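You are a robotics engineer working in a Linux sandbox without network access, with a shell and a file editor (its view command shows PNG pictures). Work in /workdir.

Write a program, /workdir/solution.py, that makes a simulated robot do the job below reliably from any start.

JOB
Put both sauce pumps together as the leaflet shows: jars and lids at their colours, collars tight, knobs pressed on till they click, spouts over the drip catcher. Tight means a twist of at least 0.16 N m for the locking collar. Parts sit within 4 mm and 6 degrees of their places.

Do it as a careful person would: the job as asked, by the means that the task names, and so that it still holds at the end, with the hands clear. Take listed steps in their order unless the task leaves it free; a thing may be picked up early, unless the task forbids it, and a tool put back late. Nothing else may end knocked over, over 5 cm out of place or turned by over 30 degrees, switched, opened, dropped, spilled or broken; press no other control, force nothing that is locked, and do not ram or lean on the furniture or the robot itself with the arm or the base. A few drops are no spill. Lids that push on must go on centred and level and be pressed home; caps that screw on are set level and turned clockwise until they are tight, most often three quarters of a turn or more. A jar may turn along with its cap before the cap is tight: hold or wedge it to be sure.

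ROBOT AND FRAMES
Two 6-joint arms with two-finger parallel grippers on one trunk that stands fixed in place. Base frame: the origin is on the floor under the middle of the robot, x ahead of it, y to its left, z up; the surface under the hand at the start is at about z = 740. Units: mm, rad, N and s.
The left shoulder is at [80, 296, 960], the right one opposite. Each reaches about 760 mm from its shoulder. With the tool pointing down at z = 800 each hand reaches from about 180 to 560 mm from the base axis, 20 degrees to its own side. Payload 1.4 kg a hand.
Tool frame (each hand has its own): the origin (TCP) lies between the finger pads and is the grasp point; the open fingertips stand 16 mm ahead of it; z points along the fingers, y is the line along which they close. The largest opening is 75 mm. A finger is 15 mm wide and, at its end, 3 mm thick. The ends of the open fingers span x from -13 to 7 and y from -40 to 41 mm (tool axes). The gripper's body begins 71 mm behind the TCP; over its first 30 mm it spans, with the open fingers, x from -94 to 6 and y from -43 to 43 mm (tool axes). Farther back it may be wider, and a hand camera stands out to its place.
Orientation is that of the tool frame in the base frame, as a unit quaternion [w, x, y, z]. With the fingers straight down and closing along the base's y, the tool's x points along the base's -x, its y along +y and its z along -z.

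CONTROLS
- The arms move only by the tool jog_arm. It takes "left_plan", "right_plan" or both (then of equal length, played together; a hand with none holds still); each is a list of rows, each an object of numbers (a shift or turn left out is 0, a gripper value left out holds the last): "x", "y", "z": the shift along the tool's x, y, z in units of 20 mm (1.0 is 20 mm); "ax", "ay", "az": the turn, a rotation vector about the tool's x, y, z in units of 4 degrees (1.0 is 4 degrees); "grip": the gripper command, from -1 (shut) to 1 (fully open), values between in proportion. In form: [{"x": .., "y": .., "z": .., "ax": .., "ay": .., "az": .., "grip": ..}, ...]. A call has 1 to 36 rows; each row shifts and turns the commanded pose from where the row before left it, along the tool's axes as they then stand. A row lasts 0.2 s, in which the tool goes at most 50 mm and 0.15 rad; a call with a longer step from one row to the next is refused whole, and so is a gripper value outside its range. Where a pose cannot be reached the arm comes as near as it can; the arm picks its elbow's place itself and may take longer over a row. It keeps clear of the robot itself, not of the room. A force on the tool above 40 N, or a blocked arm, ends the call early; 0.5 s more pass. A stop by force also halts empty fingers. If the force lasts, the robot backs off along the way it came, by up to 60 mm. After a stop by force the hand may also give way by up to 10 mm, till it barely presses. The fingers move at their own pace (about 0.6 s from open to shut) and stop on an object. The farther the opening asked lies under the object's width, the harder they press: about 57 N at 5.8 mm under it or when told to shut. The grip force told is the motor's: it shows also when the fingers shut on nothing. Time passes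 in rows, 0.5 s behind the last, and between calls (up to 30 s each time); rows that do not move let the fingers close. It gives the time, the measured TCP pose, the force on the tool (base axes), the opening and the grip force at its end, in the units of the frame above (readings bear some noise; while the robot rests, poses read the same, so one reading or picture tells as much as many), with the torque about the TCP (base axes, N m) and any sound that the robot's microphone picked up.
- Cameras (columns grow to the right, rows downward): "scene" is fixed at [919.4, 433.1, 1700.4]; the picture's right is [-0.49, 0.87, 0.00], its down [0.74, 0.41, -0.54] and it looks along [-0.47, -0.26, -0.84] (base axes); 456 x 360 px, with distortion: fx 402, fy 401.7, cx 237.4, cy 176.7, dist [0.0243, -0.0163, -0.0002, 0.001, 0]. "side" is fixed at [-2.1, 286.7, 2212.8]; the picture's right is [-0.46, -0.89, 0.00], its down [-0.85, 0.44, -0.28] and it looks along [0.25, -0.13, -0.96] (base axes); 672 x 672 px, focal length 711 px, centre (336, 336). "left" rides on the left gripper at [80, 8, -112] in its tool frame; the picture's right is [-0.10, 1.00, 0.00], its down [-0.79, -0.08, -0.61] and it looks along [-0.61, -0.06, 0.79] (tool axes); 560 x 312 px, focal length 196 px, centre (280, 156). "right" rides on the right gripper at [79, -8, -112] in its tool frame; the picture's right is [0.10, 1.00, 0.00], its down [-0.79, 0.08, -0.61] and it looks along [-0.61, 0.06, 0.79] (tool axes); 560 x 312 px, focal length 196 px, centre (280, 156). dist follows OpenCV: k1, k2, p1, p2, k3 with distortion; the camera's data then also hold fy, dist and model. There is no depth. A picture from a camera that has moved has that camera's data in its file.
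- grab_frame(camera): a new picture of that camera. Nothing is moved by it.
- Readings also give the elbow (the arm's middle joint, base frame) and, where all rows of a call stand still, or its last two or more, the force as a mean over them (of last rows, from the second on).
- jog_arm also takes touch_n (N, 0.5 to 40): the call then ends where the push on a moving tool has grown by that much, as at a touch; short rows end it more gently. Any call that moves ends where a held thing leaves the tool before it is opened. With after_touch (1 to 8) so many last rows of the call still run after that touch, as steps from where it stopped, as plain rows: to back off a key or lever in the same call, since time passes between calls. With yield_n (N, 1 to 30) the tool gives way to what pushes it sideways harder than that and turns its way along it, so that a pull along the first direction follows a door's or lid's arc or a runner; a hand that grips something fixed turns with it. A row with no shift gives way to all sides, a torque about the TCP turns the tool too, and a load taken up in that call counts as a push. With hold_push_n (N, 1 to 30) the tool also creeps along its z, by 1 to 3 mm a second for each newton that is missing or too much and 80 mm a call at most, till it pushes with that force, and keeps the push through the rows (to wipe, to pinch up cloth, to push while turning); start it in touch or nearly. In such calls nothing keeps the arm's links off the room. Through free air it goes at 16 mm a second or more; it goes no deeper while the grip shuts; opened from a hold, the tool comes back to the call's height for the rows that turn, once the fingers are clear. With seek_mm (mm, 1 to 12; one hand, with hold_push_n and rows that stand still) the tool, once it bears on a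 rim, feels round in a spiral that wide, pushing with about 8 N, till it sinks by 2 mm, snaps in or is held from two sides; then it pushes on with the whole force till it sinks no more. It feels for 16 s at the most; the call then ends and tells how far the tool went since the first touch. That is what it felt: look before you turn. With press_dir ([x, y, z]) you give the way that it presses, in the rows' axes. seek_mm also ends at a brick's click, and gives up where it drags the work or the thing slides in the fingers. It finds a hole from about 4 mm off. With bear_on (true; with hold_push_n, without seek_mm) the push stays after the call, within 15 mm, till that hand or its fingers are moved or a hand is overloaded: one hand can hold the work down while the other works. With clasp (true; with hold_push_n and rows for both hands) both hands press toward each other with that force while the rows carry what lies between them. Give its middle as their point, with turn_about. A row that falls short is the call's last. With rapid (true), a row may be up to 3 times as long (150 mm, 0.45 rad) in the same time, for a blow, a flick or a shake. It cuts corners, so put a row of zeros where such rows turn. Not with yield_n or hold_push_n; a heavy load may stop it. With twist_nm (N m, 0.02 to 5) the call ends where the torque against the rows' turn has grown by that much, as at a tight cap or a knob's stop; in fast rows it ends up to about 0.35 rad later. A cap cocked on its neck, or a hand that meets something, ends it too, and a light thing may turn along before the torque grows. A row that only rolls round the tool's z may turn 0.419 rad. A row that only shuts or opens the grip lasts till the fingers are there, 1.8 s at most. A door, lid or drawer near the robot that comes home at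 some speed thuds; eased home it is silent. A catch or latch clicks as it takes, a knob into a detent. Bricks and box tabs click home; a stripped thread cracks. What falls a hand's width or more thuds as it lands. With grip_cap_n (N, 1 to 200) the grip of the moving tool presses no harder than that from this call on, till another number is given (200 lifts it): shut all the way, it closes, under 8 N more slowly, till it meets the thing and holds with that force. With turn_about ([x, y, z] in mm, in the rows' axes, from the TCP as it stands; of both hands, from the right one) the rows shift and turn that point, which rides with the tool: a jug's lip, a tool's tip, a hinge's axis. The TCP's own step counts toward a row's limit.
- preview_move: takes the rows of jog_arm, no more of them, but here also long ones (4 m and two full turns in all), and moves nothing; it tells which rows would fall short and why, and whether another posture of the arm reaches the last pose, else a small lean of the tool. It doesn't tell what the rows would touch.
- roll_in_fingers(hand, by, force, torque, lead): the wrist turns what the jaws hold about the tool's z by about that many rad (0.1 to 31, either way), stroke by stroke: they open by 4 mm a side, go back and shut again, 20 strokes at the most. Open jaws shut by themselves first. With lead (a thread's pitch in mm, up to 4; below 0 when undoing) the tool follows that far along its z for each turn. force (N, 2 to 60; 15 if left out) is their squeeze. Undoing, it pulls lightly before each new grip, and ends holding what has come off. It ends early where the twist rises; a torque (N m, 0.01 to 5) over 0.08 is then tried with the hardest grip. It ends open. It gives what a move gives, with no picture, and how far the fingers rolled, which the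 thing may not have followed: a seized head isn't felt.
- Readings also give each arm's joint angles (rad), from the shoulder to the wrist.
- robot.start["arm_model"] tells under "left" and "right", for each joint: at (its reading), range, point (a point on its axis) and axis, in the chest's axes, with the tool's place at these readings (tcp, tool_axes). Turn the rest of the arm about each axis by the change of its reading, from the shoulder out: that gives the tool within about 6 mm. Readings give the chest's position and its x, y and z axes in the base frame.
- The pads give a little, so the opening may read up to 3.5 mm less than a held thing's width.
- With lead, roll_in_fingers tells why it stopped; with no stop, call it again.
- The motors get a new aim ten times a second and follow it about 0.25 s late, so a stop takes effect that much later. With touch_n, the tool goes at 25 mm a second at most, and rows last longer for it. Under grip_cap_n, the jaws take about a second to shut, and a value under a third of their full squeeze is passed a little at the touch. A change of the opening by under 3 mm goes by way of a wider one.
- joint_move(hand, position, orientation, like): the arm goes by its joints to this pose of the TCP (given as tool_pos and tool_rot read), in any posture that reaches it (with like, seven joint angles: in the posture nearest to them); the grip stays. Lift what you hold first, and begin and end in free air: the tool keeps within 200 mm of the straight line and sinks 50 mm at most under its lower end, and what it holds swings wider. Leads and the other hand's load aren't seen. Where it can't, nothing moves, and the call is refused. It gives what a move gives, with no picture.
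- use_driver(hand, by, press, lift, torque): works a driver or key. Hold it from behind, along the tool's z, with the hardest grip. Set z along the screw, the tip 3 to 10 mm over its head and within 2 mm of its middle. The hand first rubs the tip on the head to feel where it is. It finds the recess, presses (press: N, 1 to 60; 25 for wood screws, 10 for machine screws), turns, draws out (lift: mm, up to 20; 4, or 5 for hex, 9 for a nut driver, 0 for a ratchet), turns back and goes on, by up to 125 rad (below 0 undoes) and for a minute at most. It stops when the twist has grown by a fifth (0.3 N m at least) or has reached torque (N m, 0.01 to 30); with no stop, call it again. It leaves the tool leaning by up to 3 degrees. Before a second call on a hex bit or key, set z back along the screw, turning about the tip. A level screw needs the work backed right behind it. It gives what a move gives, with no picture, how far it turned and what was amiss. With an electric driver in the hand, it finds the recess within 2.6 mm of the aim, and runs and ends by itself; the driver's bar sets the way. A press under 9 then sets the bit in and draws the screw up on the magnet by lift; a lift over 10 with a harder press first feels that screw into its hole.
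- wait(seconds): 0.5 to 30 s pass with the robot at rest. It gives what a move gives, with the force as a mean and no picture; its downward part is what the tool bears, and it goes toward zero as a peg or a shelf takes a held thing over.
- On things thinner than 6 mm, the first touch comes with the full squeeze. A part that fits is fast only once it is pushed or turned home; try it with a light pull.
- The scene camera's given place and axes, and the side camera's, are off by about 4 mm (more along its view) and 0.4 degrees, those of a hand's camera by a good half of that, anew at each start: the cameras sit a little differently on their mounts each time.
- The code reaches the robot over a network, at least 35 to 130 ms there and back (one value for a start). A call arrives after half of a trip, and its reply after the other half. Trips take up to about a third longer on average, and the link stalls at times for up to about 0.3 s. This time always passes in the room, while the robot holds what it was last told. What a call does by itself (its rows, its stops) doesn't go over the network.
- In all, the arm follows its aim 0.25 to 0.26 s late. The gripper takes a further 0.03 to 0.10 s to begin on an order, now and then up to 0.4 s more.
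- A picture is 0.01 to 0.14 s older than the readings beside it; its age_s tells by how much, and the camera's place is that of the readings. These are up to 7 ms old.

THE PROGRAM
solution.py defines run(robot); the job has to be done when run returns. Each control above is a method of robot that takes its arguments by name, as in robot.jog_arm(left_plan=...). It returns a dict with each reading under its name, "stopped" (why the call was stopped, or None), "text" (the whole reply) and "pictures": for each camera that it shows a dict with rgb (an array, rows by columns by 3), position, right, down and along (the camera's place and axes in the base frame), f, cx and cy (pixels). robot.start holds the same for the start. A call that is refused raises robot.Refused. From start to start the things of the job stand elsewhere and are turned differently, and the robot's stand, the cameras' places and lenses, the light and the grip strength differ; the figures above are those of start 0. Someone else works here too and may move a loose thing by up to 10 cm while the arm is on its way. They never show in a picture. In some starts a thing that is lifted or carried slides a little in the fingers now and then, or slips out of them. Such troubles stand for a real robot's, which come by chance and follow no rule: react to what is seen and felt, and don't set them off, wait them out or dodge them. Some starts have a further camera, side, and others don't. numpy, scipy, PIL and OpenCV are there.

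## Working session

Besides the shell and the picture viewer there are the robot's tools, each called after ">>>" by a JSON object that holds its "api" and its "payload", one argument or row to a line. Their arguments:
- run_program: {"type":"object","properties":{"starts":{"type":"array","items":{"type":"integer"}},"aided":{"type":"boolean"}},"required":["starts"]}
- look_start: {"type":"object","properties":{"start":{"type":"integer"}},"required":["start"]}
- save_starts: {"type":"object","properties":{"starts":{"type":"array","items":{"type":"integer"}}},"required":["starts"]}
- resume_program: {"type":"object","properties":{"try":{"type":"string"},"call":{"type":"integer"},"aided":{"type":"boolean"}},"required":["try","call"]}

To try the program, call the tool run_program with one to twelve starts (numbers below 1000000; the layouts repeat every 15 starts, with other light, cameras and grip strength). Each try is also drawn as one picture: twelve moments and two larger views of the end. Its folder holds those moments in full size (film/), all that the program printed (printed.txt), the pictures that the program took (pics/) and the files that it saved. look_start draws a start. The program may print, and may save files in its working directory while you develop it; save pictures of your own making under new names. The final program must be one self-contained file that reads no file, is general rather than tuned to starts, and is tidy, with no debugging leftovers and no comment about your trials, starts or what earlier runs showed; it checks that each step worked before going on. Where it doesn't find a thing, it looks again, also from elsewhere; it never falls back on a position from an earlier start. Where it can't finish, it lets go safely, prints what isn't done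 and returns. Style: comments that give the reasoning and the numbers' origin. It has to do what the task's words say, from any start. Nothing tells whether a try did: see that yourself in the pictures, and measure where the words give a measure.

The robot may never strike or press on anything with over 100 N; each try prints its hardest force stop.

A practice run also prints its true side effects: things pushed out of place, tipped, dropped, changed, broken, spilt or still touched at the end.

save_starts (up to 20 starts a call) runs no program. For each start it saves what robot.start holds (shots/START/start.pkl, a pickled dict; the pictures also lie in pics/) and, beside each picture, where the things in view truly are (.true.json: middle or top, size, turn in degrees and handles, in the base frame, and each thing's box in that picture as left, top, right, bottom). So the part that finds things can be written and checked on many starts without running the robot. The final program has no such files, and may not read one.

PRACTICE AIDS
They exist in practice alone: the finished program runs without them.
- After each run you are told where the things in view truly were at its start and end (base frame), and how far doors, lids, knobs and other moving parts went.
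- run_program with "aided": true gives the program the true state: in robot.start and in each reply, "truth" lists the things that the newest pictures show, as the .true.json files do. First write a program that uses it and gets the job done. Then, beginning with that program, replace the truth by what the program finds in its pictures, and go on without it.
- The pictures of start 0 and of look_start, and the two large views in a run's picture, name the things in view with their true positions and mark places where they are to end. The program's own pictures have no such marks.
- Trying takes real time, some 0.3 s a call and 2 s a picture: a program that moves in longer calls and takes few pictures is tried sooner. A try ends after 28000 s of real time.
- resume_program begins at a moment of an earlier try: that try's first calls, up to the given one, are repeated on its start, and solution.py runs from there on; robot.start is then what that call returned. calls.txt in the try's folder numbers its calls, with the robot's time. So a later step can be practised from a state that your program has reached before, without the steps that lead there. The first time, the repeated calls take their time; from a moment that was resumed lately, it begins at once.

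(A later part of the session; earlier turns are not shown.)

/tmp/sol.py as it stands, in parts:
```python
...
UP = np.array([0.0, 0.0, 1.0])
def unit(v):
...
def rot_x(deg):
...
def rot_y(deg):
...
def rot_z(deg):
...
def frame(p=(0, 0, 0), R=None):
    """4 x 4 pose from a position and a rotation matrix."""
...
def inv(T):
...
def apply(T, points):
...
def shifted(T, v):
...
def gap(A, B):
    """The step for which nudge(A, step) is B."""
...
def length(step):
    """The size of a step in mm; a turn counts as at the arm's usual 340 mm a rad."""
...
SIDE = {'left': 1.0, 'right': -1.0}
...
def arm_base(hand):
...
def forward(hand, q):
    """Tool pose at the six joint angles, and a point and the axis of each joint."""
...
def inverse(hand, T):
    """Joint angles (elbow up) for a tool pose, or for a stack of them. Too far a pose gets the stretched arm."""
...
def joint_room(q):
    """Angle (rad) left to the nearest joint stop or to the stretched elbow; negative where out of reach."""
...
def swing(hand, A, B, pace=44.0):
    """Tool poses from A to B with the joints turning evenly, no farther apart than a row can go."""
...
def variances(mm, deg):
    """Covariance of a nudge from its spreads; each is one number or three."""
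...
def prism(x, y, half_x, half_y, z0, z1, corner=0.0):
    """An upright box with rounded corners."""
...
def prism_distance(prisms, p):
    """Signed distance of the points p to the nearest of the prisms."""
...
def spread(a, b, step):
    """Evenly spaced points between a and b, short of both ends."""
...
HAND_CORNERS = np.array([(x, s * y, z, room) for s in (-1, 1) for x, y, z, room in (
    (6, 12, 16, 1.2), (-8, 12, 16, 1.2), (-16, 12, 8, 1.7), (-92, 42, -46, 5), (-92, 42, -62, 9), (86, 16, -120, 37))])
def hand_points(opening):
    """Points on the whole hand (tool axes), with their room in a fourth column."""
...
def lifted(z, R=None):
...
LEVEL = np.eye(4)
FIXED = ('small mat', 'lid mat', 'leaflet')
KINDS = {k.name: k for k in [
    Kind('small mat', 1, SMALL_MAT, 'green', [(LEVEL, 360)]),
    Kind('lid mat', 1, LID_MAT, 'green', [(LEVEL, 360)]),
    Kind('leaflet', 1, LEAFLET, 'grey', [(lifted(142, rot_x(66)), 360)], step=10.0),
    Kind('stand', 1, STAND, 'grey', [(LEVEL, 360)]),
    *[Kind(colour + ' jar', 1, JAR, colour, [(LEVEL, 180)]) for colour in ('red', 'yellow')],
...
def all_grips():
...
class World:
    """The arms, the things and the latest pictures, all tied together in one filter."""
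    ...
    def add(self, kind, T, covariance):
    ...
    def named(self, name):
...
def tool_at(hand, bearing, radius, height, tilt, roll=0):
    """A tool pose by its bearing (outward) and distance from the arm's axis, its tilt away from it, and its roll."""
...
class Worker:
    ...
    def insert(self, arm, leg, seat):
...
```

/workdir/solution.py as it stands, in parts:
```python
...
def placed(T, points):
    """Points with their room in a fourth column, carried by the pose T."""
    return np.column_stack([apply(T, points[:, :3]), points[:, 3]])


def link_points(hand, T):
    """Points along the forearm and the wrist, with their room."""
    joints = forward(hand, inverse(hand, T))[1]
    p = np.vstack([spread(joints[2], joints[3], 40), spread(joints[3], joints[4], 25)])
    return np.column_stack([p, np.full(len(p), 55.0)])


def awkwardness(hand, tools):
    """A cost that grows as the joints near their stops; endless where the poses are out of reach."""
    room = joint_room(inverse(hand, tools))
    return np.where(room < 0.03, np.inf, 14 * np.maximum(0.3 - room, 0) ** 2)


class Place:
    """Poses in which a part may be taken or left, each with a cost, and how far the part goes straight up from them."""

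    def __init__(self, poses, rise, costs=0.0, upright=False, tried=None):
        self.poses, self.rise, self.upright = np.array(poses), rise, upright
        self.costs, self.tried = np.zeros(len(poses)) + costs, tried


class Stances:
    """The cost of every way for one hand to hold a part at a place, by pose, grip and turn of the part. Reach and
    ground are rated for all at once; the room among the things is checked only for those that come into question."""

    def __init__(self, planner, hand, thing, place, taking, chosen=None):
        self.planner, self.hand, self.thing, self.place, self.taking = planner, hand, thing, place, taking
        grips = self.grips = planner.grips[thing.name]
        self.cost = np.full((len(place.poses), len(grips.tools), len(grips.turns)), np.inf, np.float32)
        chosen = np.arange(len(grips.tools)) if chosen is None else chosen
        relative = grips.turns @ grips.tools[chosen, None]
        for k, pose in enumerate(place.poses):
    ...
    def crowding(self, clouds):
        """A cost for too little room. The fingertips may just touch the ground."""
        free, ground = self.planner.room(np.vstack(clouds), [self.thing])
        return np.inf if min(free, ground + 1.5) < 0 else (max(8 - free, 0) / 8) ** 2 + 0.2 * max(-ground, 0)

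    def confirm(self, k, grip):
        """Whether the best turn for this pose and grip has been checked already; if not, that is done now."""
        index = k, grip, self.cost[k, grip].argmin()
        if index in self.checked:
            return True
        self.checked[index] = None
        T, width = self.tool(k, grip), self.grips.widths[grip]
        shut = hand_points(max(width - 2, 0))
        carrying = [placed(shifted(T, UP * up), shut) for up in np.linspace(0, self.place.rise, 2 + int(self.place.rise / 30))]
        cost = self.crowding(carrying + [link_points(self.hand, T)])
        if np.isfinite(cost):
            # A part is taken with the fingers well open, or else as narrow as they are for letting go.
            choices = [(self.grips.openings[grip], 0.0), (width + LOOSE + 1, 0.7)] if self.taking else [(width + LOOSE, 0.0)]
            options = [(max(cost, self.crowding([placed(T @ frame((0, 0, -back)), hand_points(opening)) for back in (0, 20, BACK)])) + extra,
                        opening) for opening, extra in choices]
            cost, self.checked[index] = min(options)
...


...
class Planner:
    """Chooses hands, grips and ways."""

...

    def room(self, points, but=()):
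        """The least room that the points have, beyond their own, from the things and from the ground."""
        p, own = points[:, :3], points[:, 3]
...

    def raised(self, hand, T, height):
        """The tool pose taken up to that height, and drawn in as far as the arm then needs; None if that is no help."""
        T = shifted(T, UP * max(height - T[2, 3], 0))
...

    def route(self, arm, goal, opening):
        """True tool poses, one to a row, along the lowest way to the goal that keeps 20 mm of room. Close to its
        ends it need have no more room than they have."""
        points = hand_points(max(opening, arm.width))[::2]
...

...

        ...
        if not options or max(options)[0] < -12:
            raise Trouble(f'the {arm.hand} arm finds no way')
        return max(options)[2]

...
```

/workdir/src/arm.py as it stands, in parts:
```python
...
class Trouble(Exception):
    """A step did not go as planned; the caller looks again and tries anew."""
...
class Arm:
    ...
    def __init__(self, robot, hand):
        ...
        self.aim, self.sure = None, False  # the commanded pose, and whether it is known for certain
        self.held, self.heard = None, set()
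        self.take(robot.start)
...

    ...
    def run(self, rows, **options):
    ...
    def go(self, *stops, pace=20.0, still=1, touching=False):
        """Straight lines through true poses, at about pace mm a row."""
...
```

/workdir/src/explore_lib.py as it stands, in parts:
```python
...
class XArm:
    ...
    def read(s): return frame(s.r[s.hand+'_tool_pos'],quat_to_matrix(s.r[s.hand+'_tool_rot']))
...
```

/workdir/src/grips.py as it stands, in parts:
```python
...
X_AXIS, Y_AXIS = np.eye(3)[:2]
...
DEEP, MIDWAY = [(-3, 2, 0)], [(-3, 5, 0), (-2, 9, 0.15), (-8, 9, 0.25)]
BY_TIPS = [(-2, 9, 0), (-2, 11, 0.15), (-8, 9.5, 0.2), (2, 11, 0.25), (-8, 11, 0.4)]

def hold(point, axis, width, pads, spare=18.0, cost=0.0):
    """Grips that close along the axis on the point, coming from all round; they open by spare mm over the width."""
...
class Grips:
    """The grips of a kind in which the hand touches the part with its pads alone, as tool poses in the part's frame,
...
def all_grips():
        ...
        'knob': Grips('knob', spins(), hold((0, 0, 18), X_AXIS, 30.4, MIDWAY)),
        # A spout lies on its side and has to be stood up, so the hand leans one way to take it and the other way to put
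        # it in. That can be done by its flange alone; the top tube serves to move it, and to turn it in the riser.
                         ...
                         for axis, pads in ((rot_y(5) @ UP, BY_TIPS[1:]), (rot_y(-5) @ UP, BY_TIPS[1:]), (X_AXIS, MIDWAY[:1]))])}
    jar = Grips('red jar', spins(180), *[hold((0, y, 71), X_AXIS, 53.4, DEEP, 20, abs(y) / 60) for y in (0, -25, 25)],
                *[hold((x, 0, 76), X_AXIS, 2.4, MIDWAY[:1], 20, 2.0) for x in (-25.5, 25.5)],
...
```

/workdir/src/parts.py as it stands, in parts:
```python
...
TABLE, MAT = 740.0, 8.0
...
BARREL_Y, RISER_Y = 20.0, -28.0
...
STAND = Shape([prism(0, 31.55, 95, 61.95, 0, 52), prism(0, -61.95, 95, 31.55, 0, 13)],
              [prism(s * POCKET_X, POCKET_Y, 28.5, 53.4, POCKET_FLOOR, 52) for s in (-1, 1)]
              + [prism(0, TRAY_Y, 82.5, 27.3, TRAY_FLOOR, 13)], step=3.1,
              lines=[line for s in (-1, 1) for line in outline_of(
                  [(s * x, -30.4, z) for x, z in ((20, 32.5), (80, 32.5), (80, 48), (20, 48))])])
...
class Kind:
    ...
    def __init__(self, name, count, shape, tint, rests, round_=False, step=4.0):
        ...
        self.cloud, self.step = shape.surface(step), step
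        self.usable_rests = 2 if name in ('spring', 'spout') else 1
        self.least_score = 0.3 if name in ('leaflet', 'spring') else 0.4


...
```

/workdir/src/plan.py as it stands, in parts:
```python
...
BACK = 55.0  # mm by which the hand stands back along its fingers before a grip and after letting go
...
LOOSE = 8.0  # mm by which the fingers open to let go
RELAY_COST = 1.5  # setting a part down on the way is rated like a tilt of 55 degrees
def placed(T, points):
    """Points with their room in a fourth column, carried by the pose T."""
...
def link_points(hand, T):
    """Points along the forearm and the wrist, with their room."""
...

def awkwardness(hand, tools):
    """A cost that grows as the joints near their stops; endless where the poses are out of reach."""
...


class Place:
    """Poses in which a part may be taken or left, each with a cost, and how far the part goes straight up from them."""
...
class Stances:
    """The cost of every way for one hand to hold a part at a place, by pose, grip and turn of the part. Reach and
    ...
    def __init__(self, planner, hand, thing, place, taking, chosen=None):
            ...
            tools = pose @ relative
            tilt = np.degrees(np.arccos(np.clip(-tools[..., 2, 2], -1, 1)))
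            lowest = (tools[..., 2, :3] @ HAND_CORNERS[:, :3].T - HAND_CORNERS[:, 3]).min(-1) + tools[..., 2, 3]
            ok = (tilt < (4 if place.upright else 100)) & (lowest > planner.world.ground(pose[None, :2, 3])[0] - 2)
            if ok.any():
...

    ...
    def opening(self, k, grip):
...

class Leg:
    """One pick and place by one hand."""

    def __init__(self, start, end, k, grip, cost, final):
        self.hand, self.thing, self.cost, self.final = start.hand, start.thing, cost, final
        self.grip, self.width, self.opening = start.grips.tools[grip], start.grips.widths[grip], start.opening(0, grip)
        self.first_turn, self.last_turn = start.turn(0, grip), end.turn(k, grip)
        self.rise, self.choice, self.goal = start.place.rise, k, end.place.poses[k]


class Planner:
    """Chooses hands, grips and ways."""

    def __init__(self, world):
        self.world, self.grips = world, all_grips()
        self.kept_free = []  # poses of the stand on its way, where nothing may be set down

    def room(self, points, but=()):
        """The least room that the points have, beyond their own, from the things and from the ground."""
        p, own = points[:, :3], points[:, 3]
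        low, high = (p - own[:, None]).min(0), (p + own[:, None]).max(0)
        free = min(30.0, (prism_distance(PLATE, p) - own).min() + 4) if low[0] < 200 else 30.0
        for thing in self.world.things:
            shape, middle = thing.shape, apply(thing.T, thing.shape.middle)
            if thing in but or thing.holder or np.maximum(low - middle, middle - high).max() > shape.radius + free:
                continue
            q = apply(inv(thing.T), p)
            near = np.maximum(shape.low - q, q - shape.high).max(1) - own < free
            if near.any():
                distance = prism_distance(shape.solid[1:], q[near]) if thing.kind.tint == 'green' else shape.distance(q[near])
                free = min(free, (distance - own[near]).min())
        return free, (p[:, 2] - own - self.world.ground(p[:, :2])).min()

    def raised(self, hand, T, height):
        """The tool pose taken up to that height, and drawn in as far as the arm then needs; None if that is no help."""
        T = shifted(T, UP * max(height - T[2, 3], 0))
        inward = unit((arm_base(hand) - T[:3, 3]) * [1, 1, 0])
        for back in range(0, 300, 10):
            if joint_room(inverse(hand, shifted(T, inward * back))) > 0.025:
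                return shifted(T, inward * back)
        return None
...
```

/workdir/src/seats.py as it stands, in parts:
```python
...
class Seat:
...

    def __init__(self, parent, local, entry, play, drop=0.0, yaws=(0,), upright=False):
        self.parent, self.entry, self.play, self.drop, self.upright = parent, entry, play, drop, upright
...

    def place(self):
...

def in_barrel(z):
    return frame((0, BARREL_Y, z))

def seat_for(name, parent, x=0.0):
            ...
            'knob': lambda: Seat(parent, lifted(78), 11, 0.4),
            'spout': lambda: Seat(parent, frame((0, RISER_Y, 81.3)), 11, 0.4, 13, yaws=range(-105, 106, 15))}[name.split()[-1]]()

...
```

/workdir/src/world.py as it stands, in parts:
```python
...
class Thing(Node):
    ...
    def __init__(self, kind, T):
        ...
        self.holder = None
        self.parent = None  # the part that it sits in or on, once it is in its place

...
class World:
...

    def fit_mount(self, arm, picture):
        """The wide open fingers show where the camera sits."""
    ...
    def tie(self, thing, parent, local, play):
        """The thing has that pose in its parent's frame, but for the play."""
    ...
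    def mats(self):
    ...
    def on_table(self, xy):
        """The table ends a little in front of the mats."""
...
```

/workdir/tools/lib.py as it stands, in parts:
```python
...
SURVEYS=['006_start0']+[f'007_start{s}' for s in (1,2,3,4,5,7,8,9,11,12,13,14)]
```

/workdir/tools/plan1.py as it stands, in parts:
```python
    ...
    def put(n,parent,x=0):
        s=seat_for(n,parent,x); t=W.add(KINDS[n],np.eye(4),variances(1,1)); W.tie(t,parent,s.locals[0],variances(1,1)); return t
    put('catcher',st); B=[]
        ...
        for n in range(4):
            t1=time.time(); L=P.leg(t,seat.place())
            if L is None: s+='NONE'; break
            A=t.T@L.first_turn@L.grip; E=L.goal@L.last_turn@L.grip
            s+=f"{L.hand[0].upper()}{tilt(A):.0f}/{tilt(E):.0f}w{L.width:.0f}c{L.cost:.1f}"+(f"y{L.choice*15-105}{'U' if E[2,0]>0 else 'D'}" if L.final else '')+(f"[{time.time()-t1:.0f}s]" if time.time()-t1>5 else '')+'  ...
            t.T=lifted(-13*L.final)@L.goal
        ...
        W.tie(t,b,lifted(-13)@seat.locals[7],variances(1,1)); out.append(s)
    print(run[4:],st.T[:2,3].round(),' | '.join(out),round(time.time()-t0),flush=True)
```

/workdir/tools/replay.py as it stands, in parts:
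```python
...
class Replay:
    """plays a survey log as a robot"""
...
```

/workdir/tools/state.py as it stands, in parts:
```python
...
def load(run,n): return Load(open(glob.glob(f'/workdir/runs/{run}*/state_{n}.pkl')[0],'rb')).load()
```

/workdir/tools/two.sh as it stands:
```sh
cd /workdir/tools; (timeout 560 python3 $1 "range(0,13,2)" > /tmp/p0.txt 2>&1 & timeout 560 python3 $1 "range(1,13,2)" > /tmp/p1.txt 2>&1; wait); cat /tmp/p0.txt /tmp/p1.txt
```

```bash
cd /workdir
python3 - <<'E'
p='src/grips.py'; s=open(p).read()
a=s.index("        # A spout lies on its side"); b=s.index("    jar = Grips(")
s=s[:a]+"""        # A spout lies on its side, and leans by 5 degrees on its flange. It is put in from above by its top tube, with
        # the hand leaning so that the camera sees the inlet from under the nozzle.
        'spout': Grips('spout', [LEVEL], *[hold((0, 0, 11), rot_z(a) @ Y_AXIS, 10.8, BY_TIPS[:3], 16, abs(a) / 20) for a in (0, -12, 12)],
                       *[hold((0, y, 62), rot_y(a) @ UP, 11.8, BY_TIPS[1:], 18, 0.5) for y in (-27, -43) for a in (-5, 5)],
                       [(T, *rest, cost + 2 * (T[1, 0] > 0) + 6 * (T[1, 2] - 0.7) ** 2)
                        for T, *rest, cost in hold((0, -33, 62), X_AXIS, 11.8, DEEP, 24) if T[2, 2] < -0.7])}
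"""+s[b:]
open(p,'w').write(s)

p='src/plan.py'; s=open(p).read()
s=s.replace("ok = (tilt < (4 if place.upright else 100))","ok = (tilt < (4 if place.upright else 70))")
s=s.replace('''def awkwardness(''','''def apart(a, b):
    """The least room between two sets of points, beyond their own."""
    squares = (a[:, :3] ** 2).sum(1)[:, None] + (b[:, :3] ** 2).sum(1) - 2 * a[:, :3] @ b[:, :3].T
    return (np.sqrt(np.maximum(squares, 0)) - a[:, 3:] - b[:, 3]).min()


def tilt_of(tools):
    return np.degrees(np.arccos(np.clip(-tools[..., 2, 2], -1, 1)))


def awkwardness(''')
s=s.replace("""            tilt = np.degrees(np.arccos(np.clip(-tools[..., 2, 2], -1, 1)))
""","""            tilt = tilt_of(tools)
""")
a=s.index("class Leg:"); b=s.index("class Planner:")
s=s[:a]+'''class Leg:
    """One pick and place by one hand: the part is taken as start has it, and left in pose k of end."""

    def __init__(self, start, end, k, grip, cost, final):
        self.hand, self.thing, self.cost, self.final, self.number = start.hand, start.thing, cost, final, grip
        self.grip, self.width, self.opening = start.grips.tools[grip], start.grips.widths[grip], start.opening(0, grip)
        self.first_turn, self.last_turn, self.rise = start.turn(0, grip), end.turn(k, grip), start.place.rise
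        self.goal, self.onward = end.outcome(k, grip)


class Handover:
    """The cost, by one hand's grip, of passing a part to the other hand in mid-air and having that one put it in place.
    It stands in for the first hand's Stances at the goal."""

    MEETINGS = np.array([frame((x, 0, 1010), rot_z(a) @ rot_x(b) @ rot_z(c)) for x in (310, 380)
                         for a in range(0, 360, 20) for b in range(0, 181, 15) for c in range(0, 360, 20)])

    def __init__(self, hand, taker):
        self.hand, self.taker, self.grips, self.ways = hand, taker, taker.grips, {}
        self.takes = taker.best_grips(8)
        self.costs = [taker.best[0, g] + self.grips.costs[g] + self.effort(taker.hand, self.grips.tools[g]) for g in self.takes]
        self.best = np.full((1, len(self.grips.tools)), np.min(self.costs, initial=np.inf) + RELAY_COST)

    def effort(self, hand, grip):
        """For each meeting pose, what it costs the hand to be there, and to come or go along its fingers."""
        tools = self.MEETINGS @ grip
        return np.maximum(awkwardness(hand, tools), awkwardness(hand, tools @ lifted(-BACK))) + (tilt_of(tools) / 70) ** 2

    def swept(self, tool, opening):
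        return np.vstack([placed(tool @ lifted(-back), hand_points(opening)) for back in (0, BACK)])

    def confirm(self, k, grip):
        if grip in self.ways:
            return True
        grips, planner, thing = self.grips, self.taker.planner, self.taker.thing
        self.ways[grip], self.best[0, grip] = None, np.inf
        giving, effort = self.swept(grips.tools[grip], grips.widths[grip] + LOOSE), self.effort(self.hand, grips.tools[grip])
        for take, costs in zip(self.takes, self.costs):
            for turn in grips.turns[::3]:
                tool = turn @ grips.tools[take]
                taking = self.swept(tool, grips.openings[take])
                room = apart(giving, taking) - HANDS_APART
                total = costs + effort + RELAY_COST + (max(10 - room, 0) / 8) ** 2
                for m in np.argsort(total)[:12 if room > 0 else 0]:
                    M = self.MEETINGS[m]
                    if total[m] >= self.best[0, grip]:
                        break
                    one, other = [np.vstack([placed(M, points), link_points(hand, M @ T)]) for points, hand, T in (
                        (giving, self.hand, grips.tools[grip]), (taking, self.taker.hand, tool))]
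                    if apart(one, other) > HANDS_APART and planner.room(np.vstack([one, other]), [thing])[0] > 25:
                        self.ways[grip], self.best[0, grip] = (M, take), total[m]
        return False

    def turn(self, k, grip):
        return LEVEL

    def best_grips(self, most):
        return np.flatnonzero(self.grips.grounded)

    def outcome(self, k, grip):
        meeting, take = self.ways[grip]
        start = Stances(self.taker.planner, self.taker.hand, self.taker.thing, Place([meeting], 0.0), True, [])
        start.checked[0, take, 0] = self.grips.openings[take]
        return meeting, Leg(start, self.taker, 0, take, 0, True)


'''+s[b:]
open(p,'w').write(s)
E
grep -n "best_grips" src/*.py
```

```text
src/plan.py:126:        self.takes = taker.best_grips(8)
src/plan.py:163:    def best_grips(self, most):
src/plan.py:279:        middle = [Stances(self, a.hand, thing, spots, True, np.union1d(self.best_grips(a), self.best_grips(b))) for a, b in zip(first, last)]
src/plan.py:296:    def best_grips(stances, most=40):
```

```bash
cd /workdir; cat > src/plan.py <<'E'


# ---------------------------------------------------------------- planning

BACK = 55.0  # mm by which the hand stands back along its fingers before a grip and after letting go
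PLATE = np.array([prism(-140, 0, 300, 900, 0, 845)])  # the robot's own foot plate, with the room that it keeps from it
HANDS_APART = 24.0  # mm that the robot keeps between its hands
LOOSE = 8.0  # mm by which the fingers open to let go
RELAY_COST = 1.5  # setting a part down on the way is rated like a tilt of 55 degrees


def placed(T, points):
    """Points with their room in a fourth column, carried by the pose T."""
    return np.column_stack([apply(T, points[:, :3]), points[:, 3]])


def link_points(hand, T):
    """Points along the forearm and the wrist, with their room."""
    joints = forward(hand, inverse(hand, T))[1]
    p = np.vstack([spread(joints[2], joints[3], 40), spread(joints[3], joints[4], 25)])
    return np.column_stack([p, np.full(len(p), 55.0)])


def apart(a, b):
    """The least room between two sets of points, beyond their own."""
    squares = (a[:, :3] ** 2).sum(1)[:, None] + (b[:, :3] ** 2).sum(1) - 2 * a[:, :3] @ b[:, :3].T
    return (np.sqrt(np.maximum(squares, 0)) - a[:, 3:] - b[:, 3]).min()


def tilt_of(poses):
    """Degrees between the fingers and straight down."""
    return np.degrees(np.arccos(np.clip(-poses[..., 2, 2], -1, 1)))


def awkwardness(hand, tools):
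    """A cost that grows as the joints near their stops; endless where the poses are out of reach."""
    room = joint_room(inverse(hand, tools))
    return np.where(room < 0.03, np.inf, 14 * np.maximum(0.3 - room, 0) ** 2)


class Place:
    """Poses in which a part may be taken or left, each with a cost, and how far the part goes straight up from them."""

    def __init__(self, poses, rise, costs=0.0, upright=False):
        self.poses, self.rise, self.upright = np.array(poses), rise, upright
        self.costs = np.zeros(len(poses)) + costs


class Leg:
    """One hand's share of a part's way: it takes the part with one of its kind's grips, and leaves it at the goal or
    there passes it to the hand of the onward leg. The turns are those that leave the part as it is."""

    def __init__(self, hand, thing, grips, number):
        self.hand, self.thing, self.number = hand, thing, number
        self.grip, self.width, self.opening = grips.tools[number], grips.widths[number], grips.openings[number]
        self.first_turn = self.last_turn = LEVEL
        self.rise, self.goal, self.final, self.onward, self.cost = 0.0, None, False, None, 0.0


class Stances:
    """The cost of every way for one hand to hold a part at a place, by pose, grip and turn of the part. Reach and
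    ground are rated for all at once; the room among the things is checked only for those that come into question."""

    def __init__(self, planner, hand, thing, place, taking, chosen=None):
        self.planner, self.hand, self.thing, self.place, self.taking = planner, hand, thing, place, taking
        grips = self.grips = planner.grips[thing.name]
        self.cost = np.full((len(place.poses), len(grips.tools), len(grips.turns)), np.inf, np.float32)
        chosen = np.arange(len(grips.tools)) if chosen is None else chosen
        relative = grips.turns @ grips.tools[chosen, None]
        for k, pose in enumerate(place.poses):
            tools = pose @ relative
            tilt = tilt_of(tools)
            lowest = (tools[..., 2, :3] @ HAND_CORNERS[:, :3].T - HAND_CORNERS[:, 3]).min(-1) + tools[..., 2, 3]
            ok = (tilt < (4 if place.upright else 70)) & (lowest > planner.world.ground(pose[None, :2, 3])[0] - 2)
            if ok.any():
                ends = np.array([tools[ok]] * 3)
                ends[1, :, 2, 3] += place.rise
                ends[2, :, :3, 3] -= BACK * ends[2, :, :3, 2]
                cost = np.full(ok.shape, np.inf)
                cost[ok] = awkwardness(hand, ends).max(0) + (tilt[ok] / 45) ** 2 + place.costs[k]
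                self.cost[k, chosen] = cost
        for failed_hand, failed, penalty in thing.failures if taking else ():  # what has failed is not soon tried again
            if failed_hand == hand:
                self.cost += penalty * (np.abs(grips.tools[:, :3, 2] - failed[:3, 2]).max(1) < 0.1)[:, None]
        self.best = self.cost.min(2)
        self.checked = {}  # with the opening that has room

    def turn(self, k, grip):
        return self.grips.turns[self.cost[k, grip].argmin()]

    def crowding(self, clouds):
        """A cost for too little room. The fingertips may just touch the ground."""
        free, ground = self.planner.room(np.vstack(clouds), [self.thing])
        return np.inf if min(free, ground + 1.5) < 0 else (max(8 - free, 0) / 8) ** 2 + 0.2 * max(-ground, 0)

    def confirm(self, k, grip):
        """Whether the best turn for this pose and grip has been checked already; if not, that is done now."""
        index = k, grip, self.cost[k, grip].argmin()
        if index in self.checked:
            return True
        self.checked[index] = None
        T, width = self.place.poses[k] @ self.turn(k, grip) @ self.grips.tools[grip], self.grips.widths[grip]
        shut = hand_points(max(width - 2, 0))
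        carrying = [placed(shifted(T, UP * up), shut) for up in np.linspace(0, self.place.rise, 2 + int(self.place.rise / 30))]
        cost = self.crowding(carrying + [link_points(self.hand, T)])
        if np.isfinite(cost):
            # A part is taken with the fingers well open, or else as narrow as they are for letting go.
            choices = [(self.grips.openings[grip], 0.0), (width + LOOSE + 1, 0.7)] if self.taking else [(width + LOOSE, 0.0)]
            options = [(max(cost, self.crowding([placed(T @ lifted(-back), hand_points(opening)) for back in (0, 20, BACK)])) + extra,
                        opening) for opening, extra in choices]
            cost, self.checked[index] = min(options)
        self.cost[index] += cost
        self.best[k, grip] = self.cost[k, grip].min()
        return False

    def best_grips(self, most, among):
        """The cheapest grips that have room; the others are dropped."""
        found = []
        for _ in range(12 * most):
            cost = np.where(among, self.best + self.grips.costs, np.inf)
            cost[:, found] = np.inf
            k, grip = np.unravel_index(cost.argmin(), cost.shape)
            if len(found) == most or np.isinf(cost[k, grip]):
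                break
            if self.confirm(k, grip):
                found.append(grip)
        self.cost[:, np.setdiff1d(np.arange(len(self.grips.costs)), found)] = np.inf
        self.best = self.cost.min(2)
        return np.array(found, int)

    def begin(self, grip):
        leg = Leg(self.hand, self.thing, self.grips, grip)
        leg.first_turn, leg.rise, leg.opening = self.turn(0, grip), self.place.rise, self.checked[0, grip, self.cost[0, grip].argmin()]
        return leg

    def end(self, leg, k, cost, final):
        leg.goal, leg.last_turn, leg.cost, leg.final = self.place.poses[k], self.turn(k, leg.number), cost, final
        return leg


class Handover:
    """The cost, for each grip of one hand, of passing the part to the other hand in mid-air, which then puts it in
    place. It stands in for the first hand's Stances at the goal."""

    MEETINGS = np.array([frame((x, 0, 1010), rot_z(a) @ rot_x(b) @ rot_z(c)) for x in (310, 380)
                         for a in range(0, 360, 20) for b in range(0, 181, 15) for c in range(0, 360, 20)])

    def __init__(self, hand, taker):
        self.hand, self.taker, self.grips, self.ways = hand, taker, taker.grips, {}
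        self.takes = taker.best_grips(5, True)
        self.costs = [RELAY_COST + taker.best[0, g] + self.grips.costs[g] + self.effort(taker.hand, g) for g in self.takes]
        self.best = np.full((1, len(self.grips.tools)), np.min(self.costs, initial=np.inf) + 0.5)

    def effort(self, hand, grip):
        """For each meeting pose, what it costs the hand to be there, and to come or go along its fingers."""
        tools = self.MEETINGS @ self.grips.tools[grip]
        return np.maximum(awkwardness(hand, tools), awkwardness(hand, tools @ lifted(-BACK))) + (tilt_of(tools) / 70) ** 2

    def swept(self, grip, opening):
        return np.vstack([placed(self.grips.tools[grip] @ lifted(-back), hand_points(opening)[::2]) for back in (0, BACK)])

    def confirm(self, k, grip):
        if grip in self.ways:
            return True
        grips, taker = self.grips, self.taker
        self.ways[grip], self.best[0, grip] = None, np.inf
        giving, effort = self.swept(grip, grips.widths[grip] + LOOSE), None
        for take, costs in zip(self.takes, self.costs):
            taking = self.swept(take, grips.openings[take])
            room = apart(giving, taking) - HANDS_APART
            if room < 0:
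                continue
            effort = self.effort(self.hand, grip) if effort is None else effort
            total = costs + effort + (max(10 - room, 0) / 8) ** 2
            for m in np.argsort(total)[:12]:
                if total[m] < self.best[0, grip]:
                    M = self.MEETINGS[m]
                    one, other = [np.vstack([placed(M, points), link_points(hand, M @ grips.tools[g])])
                                  for points, hand, g in ((giving, self.hand, grip), (taking, taker.hand, take))]
                    if apart(one, other) > HANDS_APART and taker.planner.room(np.vstack([one, other]), [taker.thing])[0] > 25:
                        self.ways[grip], self.best[0, grip] = (M, take), total[m]
        return False

    def best_grips(self, most, among):
        return np.flatnonzero(among)

    def end(self, leg, k, cost, final):
        leg.goal, take = self.ways[leg.number]
        leg.cost, leg.onward = cost, self.taker.end(Leg(self.taker.hand, leg.thing, self.grips, take), 0, cost, final)
        return leg


class Planner:
    """Chooses hands, grips and ways."""

    def __init__(self, world):
        self.world, self.grips = world, all_grips()
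        self.kept_free = []  # poses of the stand on its way, where nothing may be set down

    def room(self, points, but=()):
        """The least room that the points have, beyond their own, from the things and from the ground."""
        p, own = points[:, :3], points[:, 3]
        low, high = (p - own[:, None]).min(0), (p + own[:, None]).max(0)
        free = min(30.0, (prism_distance(PLATE, p) - own).min() + 4) if low[0] < 200 else 30.0
        for thing in self.world.things:
            shape, middle = thing.shape, apply(thing.T, thing.shape.middle)
            if thing in but or thing.holder or np.maximum(low - middle, middle - high).max() > shape.radius + free:
                continue
            q = apply(inv(thing.T), p)
            near = np.maximum(shape.low - q, q - shape.high).max(1) - own < free
            if near.any():
                distance = prism_distance(shape.solid[1:], q[near]) if thing.kind.tint == 'green' else shape.distance(q[near])
                free = min(free, (distance - own[near]).min())
        return free, (p[:, 2] - own - self.world.ground(p[:, :2])).min()

    def raised(self, hand, T, height):
        """The tool pose taken up to that height, and drawn in as far as the arm then needs; None if that is no help."""
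        T = shifted(T, UP * max(height - T[2, 3], 0))
        inward = unit((arm_base(hand) - T[:3, 3]) * [1, 1, 0])
        for back in range(0, 300, 10):
            if joint_room(inverse(hand, shifted(T, inward * back))) > 0.025:
                return shifted(T, inward * back)
        return None

    def route(self, arm, goal, opening):
        """True tool poses, one to a row, along the lowest way to the goal that keeps 20 mm of room. Close to its
        ends it need have no more room than they have."""
        points, other = hand_points(max(opening, arm.width))[::2], self.world.other(arm)
        if arm.held:
            cloud = arm.held.kind.cloud[::3]
            points = np.vstack([points, placed(arm.held.T, np.column_stack([cloud, np.ones(len(cloud))]))])
        standing = np.vstack([placed(other.pose(), hand_points(other.width)[::2]), link_points(other.hand, other.pose())])

        def room(T):
            moving = np.vstack([placed(T, points), link_points(arm.hand, T)])
            return min(*self.room(moving), 30 if other.parked else apart(moving, standing) - HANDS_APART)

        start, options = arm.pose(), []
        ends = [(T, room(T)) for T in (start, goal)]
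        heights = [0] + list(min(start[2, 3], goal[2, 3]) + np.arange(25, 330, 30))
        for height in heights:
            stops = [start] + [self.raised(arm.hand, T, height) for T in (start, goal)] + [goal]
            if any(T is None for T in stops):
                continue
            path = [T for A, B in zip(stops, stops[1:]) for T in swing(arm.hand, A, B)]
            worst = 0.0
            for T in (between(A, B, part) for A, B in zip([start] + path, path) for part in (0.5, 1)):
                needed = min([20] + [there - 2 + 0.15 * length(gap(end, T)) for end, there in ends])
                worst = min(worst, room(T) - needed)
                if worst < -20:
                    break
            if worst == 0:
                return path
            options.append((worst, len(options), path))
        if not options or max(options)[0] < -12:
            raise Trouble(f'the {arm.hand} arm finds no way')
        return max(options)[2]

    def spots(self, thing, rests):
        """Free level places between and on the mats, where the part can be set down in one of the rests."""
        world, kind = self.world, thing.kind
        small, large = [mat.T for mat in world.mats()]
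        cells = np.mgrid[180:620:30.0, small[1, 3] - 120:large[1, 3] + 121:30.0].reshape(2, -1).T
        cells = cells[np.abs(cells[:, 0] - (small[0, 3] + large[0, 3]) / 2) < 150]
        cells = np.vstack([cells, apply(thing.pose(), thing.shape.middle)[:2]])
        poses, costs = [], []
        for rest, period in rests:
            rest = shifted(rest, -apply(rest, thing.shape.middle) * [1, 1, 0])
            # Its footprint, as a few points that have room enough to cover it.
            foot = apply(rest, kind.cloud)
            half = np.abs(foot[:, :2]).max(0)
            along = np.eye(3)[half.argmax()] * (half.max() - 0.7 * half.min())
            for xy in cells:
                z = world.ground(xy[None])[0]
                for yaw in range(0, 360 if period else 1, 30):
                    middles = [(*xy, z + 12)] + np.linspace(-1, 1, 3)[:, None] * (rot_z(yaw) @ along)
                    rim = (middles[:, None, :2] + (half.min() + 8) * np.array([(1, 1), (1, -1), (-1, 1), (-1, -1)])).reshape(-1, 2)
                    if np.ptp(world.ground(rim)) or not world.on_table(rim - [25, 0]).all() or any(
                            STAND.distance(apply(inv(T), middles * [1, 1, 0] + [0, 0, TABLE + 3])).min() < half.min() + 45 for T in self.kept_free):
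                        continue
                    free = self.room(np.column_stack([middles, np.full(3, half.min() + 6)]), [thing])[0]
                    if free > 8:
                        poses.append(frame((*xy, z), rot_z(yaw)) @ rest)
                        costs.append((30 - free) / 50)
                    elif free < -half.max():
                        break
        return Place(poses, 20.0, costs)

    def leg(self, thing, start, goal):
        """The first leg of the cheapest way to bring the part from start to goal: at once, by way of a free spot or,
        where it has to be turned over, from hand to hand. None if there is none."""
        first, last = [[Stances(self, hand, thing, place, place is start) for hand in SIDE] for place in (start, goal)]
        best = self.cheapest(first, last, True)
        if not best and (thing.name == 'spout' or tilt_of(start.poses[0]) < 135):
            last = [Handover(hand, taker) for hand, taker in zip(SIDE, last[::-1])]
            best = self.cheapest(first, last, True)
            return best or self.relay(thing, first, last, np.inf)
        if best and best.cost < RELAY_COST + 0.5:
            return best
        return self.relay(thing, first, last, best.cost if best else np.inf) or best

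    def aside(self, thing, start):
        """A leg that brings the part to any free spot."""
        spots = self.spots(thing, thing.kind.set_down + thing.kind.topples)
        first = [Stances(self, hand, thing, start, True) for hand in SIDE]
        return self.cheapest(first, [Stances(self, a.hand, thing, spots, False, a.best_grips(30, True)) for a in first], False)

    def put_back(self, leg):
        """Gives the leg of a part in the hand a free spot for its goal."""
        thing = leg.thing
        last = Stances(self, leg.hand, thing, self.spots(thing, thing.kind.set_down + thing.kind.topples), False, [leg.number])
        while np.isfinite(last.best).any():
            k = last.best[:, leg.number].argmin()
            if last.confirm(k, leg.number):
                return last.end(leg, k, 0, False)
        return None

    def relay(self, thing, first, last, limit):
        spots, grips = self.spots(thing, thing.kind.set_down), self.grips[thing.name]
        middle = [Stances(self, a.hand, thing, spots, True, np.union1d(a.best_grips(40, grips.grounded), b.best_grips(40, grips.grounded)))
                  for a, b in zip(first, last)]
        for _ in range(1500 if len(spots.poses) else 0):
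            # By hand, spot and grip: getting there, and getting on from there.
            there, on = [np.array([m.best + (end.best[0] + grips.costs) for m, end in zip(middle, ends)]) for ends in (first, last)]
            total = there.min((0, 2)) + on.min((0, 2)) + RELAY_COST
            k = total.argmin()
            if total[k] >= limit:
                break
            (a, grip), (b, next_grip) = [np.unravel_index(c[:, k].argmin(), c[:, k].shape) for c in (there, on)]
            if last[b].confirm(0, next_grip) and all([first[a].confirm(0, grip), middle[a].confirm(k, grip), middle[b].confirm(k, next_grip)]):
                return middle[a].end(first[a].begin(grip), k, total[k], False)
        return None

    @staticmethod
    def cheapest(first, last, final):
        for _ in range(800):
            total = np.array([a.best + b.best + a.grips.costs for a, b in zip(first, last)])
            if not np.isfinite(total).any():
                break
            h, k, grip = np.unravel_index(total.argmin(), total.shape)
            if first[h].confirm(0, grip) and last[h].confirm(k, grip):
                return last[h].end(first[h].begin(grip), k, total[h, k, grip], final)
        return None
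E
python3 - <<'E'
p='/workdir/src/seats.py'; s=open(p).read()
a=s.index("    def __init__(self, parent, local"); b=s.index("def in_barrel")
s=s[:a]+'''    def __init__(self, parent, local, entry, play, drop=0.0, upright=False):
        self.parent, self.local, self.entry, self.play, self.drop, self.upright = parent, local, entry, play, drop, upright

    def place(self):
        return Place([self.parent.T @ self.local], self.entry + 15, upright=self.upright)


'''+s[b:]
s=s.replace("frame((0, RISER_Y, 81.3)), 11, 0.4, 13, yaws=range(-105, 106, 15))","frame((0, RISER_Y, 68.3)), 24, 0.4)")
open(p,'w').write(s)
p='/workdir/src/parts.py'; s=open(p).read()
s=s.replace("""        self.usable_rests = 2 if name in ('spring', 'spout') else 1
""","""        self.set_down = rests[:2 if name in ('spring', 'spout') else 1]
        # A spout that is held upright can't be laid flat; it is leant over as far as the hand goes, and let fall the rest.
        self.topples = [(lifted(5.5, rot_y(s * 58)), 360) for s in (-1, 1)] if name == 'spout' else []
""")
open(p,'w').write(s)
p='/workdir/src/world.py'; s=open(p).read()
s=s.replace("""        self.parent = None  # the part""","""        self.failures = []  # hand, grip and a cost for trying that again
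        self.parent = None  # the part""")
s=s.replace("""    def fit_mount(""","""    def other(self, arm):
        return next(a for a in self.arms.values() if a is not arm)

    def fit_mount(""")
open(p,'w').write(s)
p='/workdir/src/arm.py'; s=open(p).read()
s=s.replace("self.held, self.heard = None, set()","self.held, self.heard, self.parked = None, set(), True")
open(p,'w').write(s)
p='/workdir/tools/plan1.py'; s=open(p).read()
s=s.replace("s.locals[0]","s.local").replace("P.leg(t,seat.place())","P.leg(t,Place([t.T],20.),seat.place()) or P.aside(t,Place([t.T],20.))")
a=s.index("            s+=f\"{L.hand[0]"); b=s.index("    print(run[4:]")
s=s[:a]+'''            s+=f"{L.hand[0].upper()}{tilt(A):.0f}/{tilt(E):.0f}w{L.width:.0f}c{L.cost:.1f}"+(f"[{time.time()-t1:.0f}s]" if time.time()-t1>4 else '')+' '
            t.T=L.goal
            if L.onward: O=L.onward; s+=f">{O.hand[0].upper()}{tilt(L.goal@O.grip):.0f}/{tilt(O.goal@O.grip):.0f}"
            if L.final or L.onward: break
        W.tie(t,b,seat.local,variances(1,1)); out.append(s)
'''+s[b:]
open(p,'w').write(s)
E
bash tools/two.sh plan1.py
```

```text
start0 [344. 134.] [ 442. -196.]R6/61w11c3.5 >L39/33 | [ 607. -224.]R10/44w11c5.5 >L52/33 2
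start2 [407. 185.] [ 626. -345.]NONE | [ 688. -258.]NONE 13
start4 [408.  83.] [ 599. -297.]R33/65w11c7.6 >L74/33 0
start7 [301.  68.] [ 552. -344.]R8/57w11c4.9 >L30/24 | [ 597. -357.]R12/48w11c4.7 >L60/24 2
start9 [343.  82.] [ 470. -265.]R10/58w11c4.2 >L52/32 | [ 529. -294.]R12/47w11c4.9 >L67/24 4
start12 [402. 129.] [ 554. -338.]R3/56w11c4.1 >L39/33 | [ 648. -469.]R30/30w11c6.4[4s] R3/61w11c3.4 >L39/33 8
start14 [296.  88.] [ 386. -199.]R28/39w11c6.2 >L86/24 | [ 647. -331.]R31/30w11c7.7[6s] R3/61w11c3.4 >L39/33 11
start1 [391. 151.] [ 585. -298.]R31/65w11c6.0 >L74/33 | [ 607. -210.]R1/0w12c5.9[9s] R3/61w11c3.4 >L39/33 12
start3 [349.  99.] [ 449. -150.]R34/65w11c6.0 >L74/32 | [ 528. -275.]NONE 8
start5 [401. 102.] [ 531. -382.]R4/56w11c3.7 >L39/33 | [ 650. -219.]R11/31w12c1.4[6s] R24/13w11c6.1[17s] R11/47w11c3.8 >L67/24 25
start8 [294.  95.] [ 474. -312.]R24/32w11c7.1 >L86/24 | [ 533. -201.]R5/56w11c5.1 >L39/32 1
start11 [398. 196.] [ 516. -180.]R22/32w11c6.5 >L86/24 | [ 532. -111.]R10/53w11c4.9 >L54/24 1
start13 [294. 120.] [ 492. -274.]NONE | [ 524. -147.]R3/44w11c6.2 >L63/16 4
```

```bash
cd /workdir; cat > /tmp/a.py <<'E'
import sys; sys.path.insert(0,'/workdir/tools')
from replay import *
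for tilt in (0,8,16,25,33,41,45):
    print(tilt,[max(r for r in range(300,800,2) if joint_room(inverse('right',tool_at('right',0,r,z,tilt)))>0.03) for z in (752,772)],end='; ')
print()
from collections import Counter
G=all_grips(); import lib; lib.all_grips=lambda:G
ims=[]
for i,idx in ((2,0),(2,1),(3,1),(11,0)):
    run=SURVEYS[i]; R=Replay(run); W=World(R); d=pickle.load(open(f'/workdir/view/det_{run}.pkl','rb'))
    for n,T in d['things']:
        if n in FIXED+('spout',): W.add(KINDS[n],T,variances(1,1))
    P=Planner(W); t=sorted(W.named('spout'),key=lambda t:t.T[0,3])[idx]
    pts=apply(t.T,[(0,0,0),(0,0,62),(0,-65,62),(0,-65,42)])
    S=Stances(P,'right',t,Place([t.T],20.),True); c=Counter()
    for g in np.flatnonzero(np.isfinite(S.best[0])):
        T=t.T@G['spout'].tools[g]; pl=placed(T,hand_points(20)); r=P.room(pl,[t]); c[(r[0]<0,r[1]<-1.5,G['spout'].widths[g])]+=1
    print(run,pts.round().tolist(),np.linalg.norm(pts[:,:2]-[60,-300],axis=1).round(),dict(c),apply(inv(W.things[0].T),pts).round()[:,:2].tolist())
E
python3 /tmp/a.py
```

```text
0 [484, 482]; 8 [518, 516]; 16 [552, 550]; 25 [590, 588]; 33 [622, 622]; 41 [654, 654]; 45 [668, 668]; 
007_start2 [[626.0, -345.0, 749.0], [587.0, -392.0, 743.0], [537.0, -350.0, 744.0], [550.0, -335.0, 746.0]] [568. 535. 479. 491.] {} [[215.0, 234.0], [263.0, 195.0], [221.0, 144.0], [206.0, 157.0]]
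007_start2 [[688.0, -258.0, 748.0], [627.0, -245.0, 744.0], [641.0, -182.0, 745.0], [661.0, -186.0, 746.0]] [629. 570. 593. 611.] {} [[128.0, 294.0], [116.0, 233.0], [52.0, 246.0], [56.0, 266.0]]
007_start3 [[528.0, -275.0, 757.0], [576.0, -236.0, 756.0], [616.0, -286.0, 743.0], [601.0, -298.0, 743.0]] [469. 520. 556. 541.] {(np.True_, np.True_, np.float64(10.8)): 1, (np.True_, np.False_, np.float64(10.8)): 5} [[105.0, 91.0], [66.0, 140.0], [116.0, 179.0], [129.0, 163.0]]
007_start13 [[492.0, -274.0, 752.0], [523.0, -327.0, 743.0], [467.0, -360.0, 745.0], [457.0, -343.0, 748.0]] [433. 464. 411. 399.] {} [[104.0, 148.0], [157.0, 179.0], [190.0, 123.0], [173.0, 113.0]]
```

```bash
cd /workdir; python3 - <<'E'
p='src/plan.py'; s=open(p).read()
s=s.replace("""            ok = (tilt < (4 if place.upright else 70)) & (lowest > planner.world.ground(pose[None, :2, 3])[0] - 2)
""","""            ok = (tilt < (4 if place.upright else 70)) & (lowest > TABLE - TOUCH)
            ok[ok] = lowest[ok] > planner.world.ground(tools[ok][:, :2, 3]) - TOUCH
""")
s=s.replace("min(free, ground + 1.5) < 0","min(free, ground + TOUCH) < 0")
s=s.replace("LOOSE = 8.0 ","TOUCH = 2.7  # mm of their room that the fingertips may give up to the ground: they may just touch it\nLOOSE = 8.0 ")
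s=s.replace('"""A cost for too little room. The fingertips may just touch the ground."""','"""A cost for too little room."""')
open(p,'w').write(s)
p='src/grips.py'; s=open(p).read()
s=s.replace("(2, 11, 0.25), (-8, 11, 0.4)]","(2, 11, 0.25), (-8, 11, 0.4), (3, 12.3, 0.7)]")
s=s.replace("""*[hold((0, 0, 11), rot_z(a) @ Y_AXIS, 10.8, BY_TIPS[:3], 16, abs(a) / 20) for a in (0, -12, 12)],
""","""*[hold((0, 0, z), rot_z(a) @ Y_AXIS, width, BY_TIPS[:4], 16, cost + abs(a) / 20)
                                           for z, width, cost in ((11, 10.8, 0), (6, 10.8, 0.3), (26, 18, 0.8)) for a in (0, -12, 12)],
""")
s=s.replace("for y in (-27, -43) for a in (-5, 5)]","for y in (-27, -35, -43) for a in (-5, 5)]")
open(p,'w').write(s)
E
bash tools/two.sh plan1.py
```

```text
start0 [344. 134.] [ 442. -196.]R3/56w11c3.4[4s] >L39/33 | [ 607. -224.]R11/40w11c5.3 >L52/33 9
start2 [407. 185.] [ 626. -345.]R17/42w11c5.7 >L39/32 | [ 688. -258.]R38/39w11c10.1[21s] R3/61w11c3.4[4s] >L39/32 29
start4 [408.  83.] [ 599. -297.]R33/65w11c6.7 >L74/33 2
start7 [301.  68.] [ 552. -344.]R8/52w11c4.0 >L39/33 | [ 597. -357.]R12/48w11c4.5[4s] >L60/24 6
start9 [343.  82.] [ 470. -265.]R10/58w11c4.2[6s] >L52/32 | [ 529. -294.]R4/54w11c4.3 >L54/24 10
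start12 [402. 129.] [ 554. -338.]R11/52w11c3.8 >L39/33 | [ 648. -469.]R30/30w11c6.4[13s] R3/61w11c3.4 >L39/33 18
start14 [296.  88.] [ 386. -199.]R21/32w11c5.8[19s] >L86/24 | [ 647. -331.]R39/38w11c6.7[21s] R3/61w11c3.4 >L39/33 44
start1 [391. 151.] [ 585. -298.]R31/65w11c5.8[12s] >L74/33 | [ 607. -210.]R21/48w11c6.5[19s] >L36/41 30
start3 [349.  99.] [ 449. -150.]R20/32w11c5.8[18s] >L86/24 | [ 528. -275.]R22/33w12c7.7[25s] R3/61w11c3.4 >L39/32 47
start5 [401. 102.] [ 531. -382.]R4/56w11c3.5 >L39/33 | [ 650. -219.]R28/33w12c7.5[52s] R11/47w11c3.8 >L67/24 56
start8 [294.  95.] [ 474. -312.]R24/32w11c6.1[4s] >L86/24 | [ 533. -201.]R5/56w11c4.8 >L39/32 5
start11 [398. 196.] [ 516. -180.]R22/32w11c6.0 >L86/24 | [ 532. -111.]R12/47w11c4.6 >L70/33 6
start13 [294. 120.] [ 492. -274.]R14/57w11c7.8 >L46/25 | [ 524. -147.]R6/40w11c6.1 >L63/16 4
```

```bash
cd /workdir; python3 tools/looks.py 021 "[568,580,595,604]" 2 1.6 "[0,0,560,312]" raw
```

```text
(no output)
```

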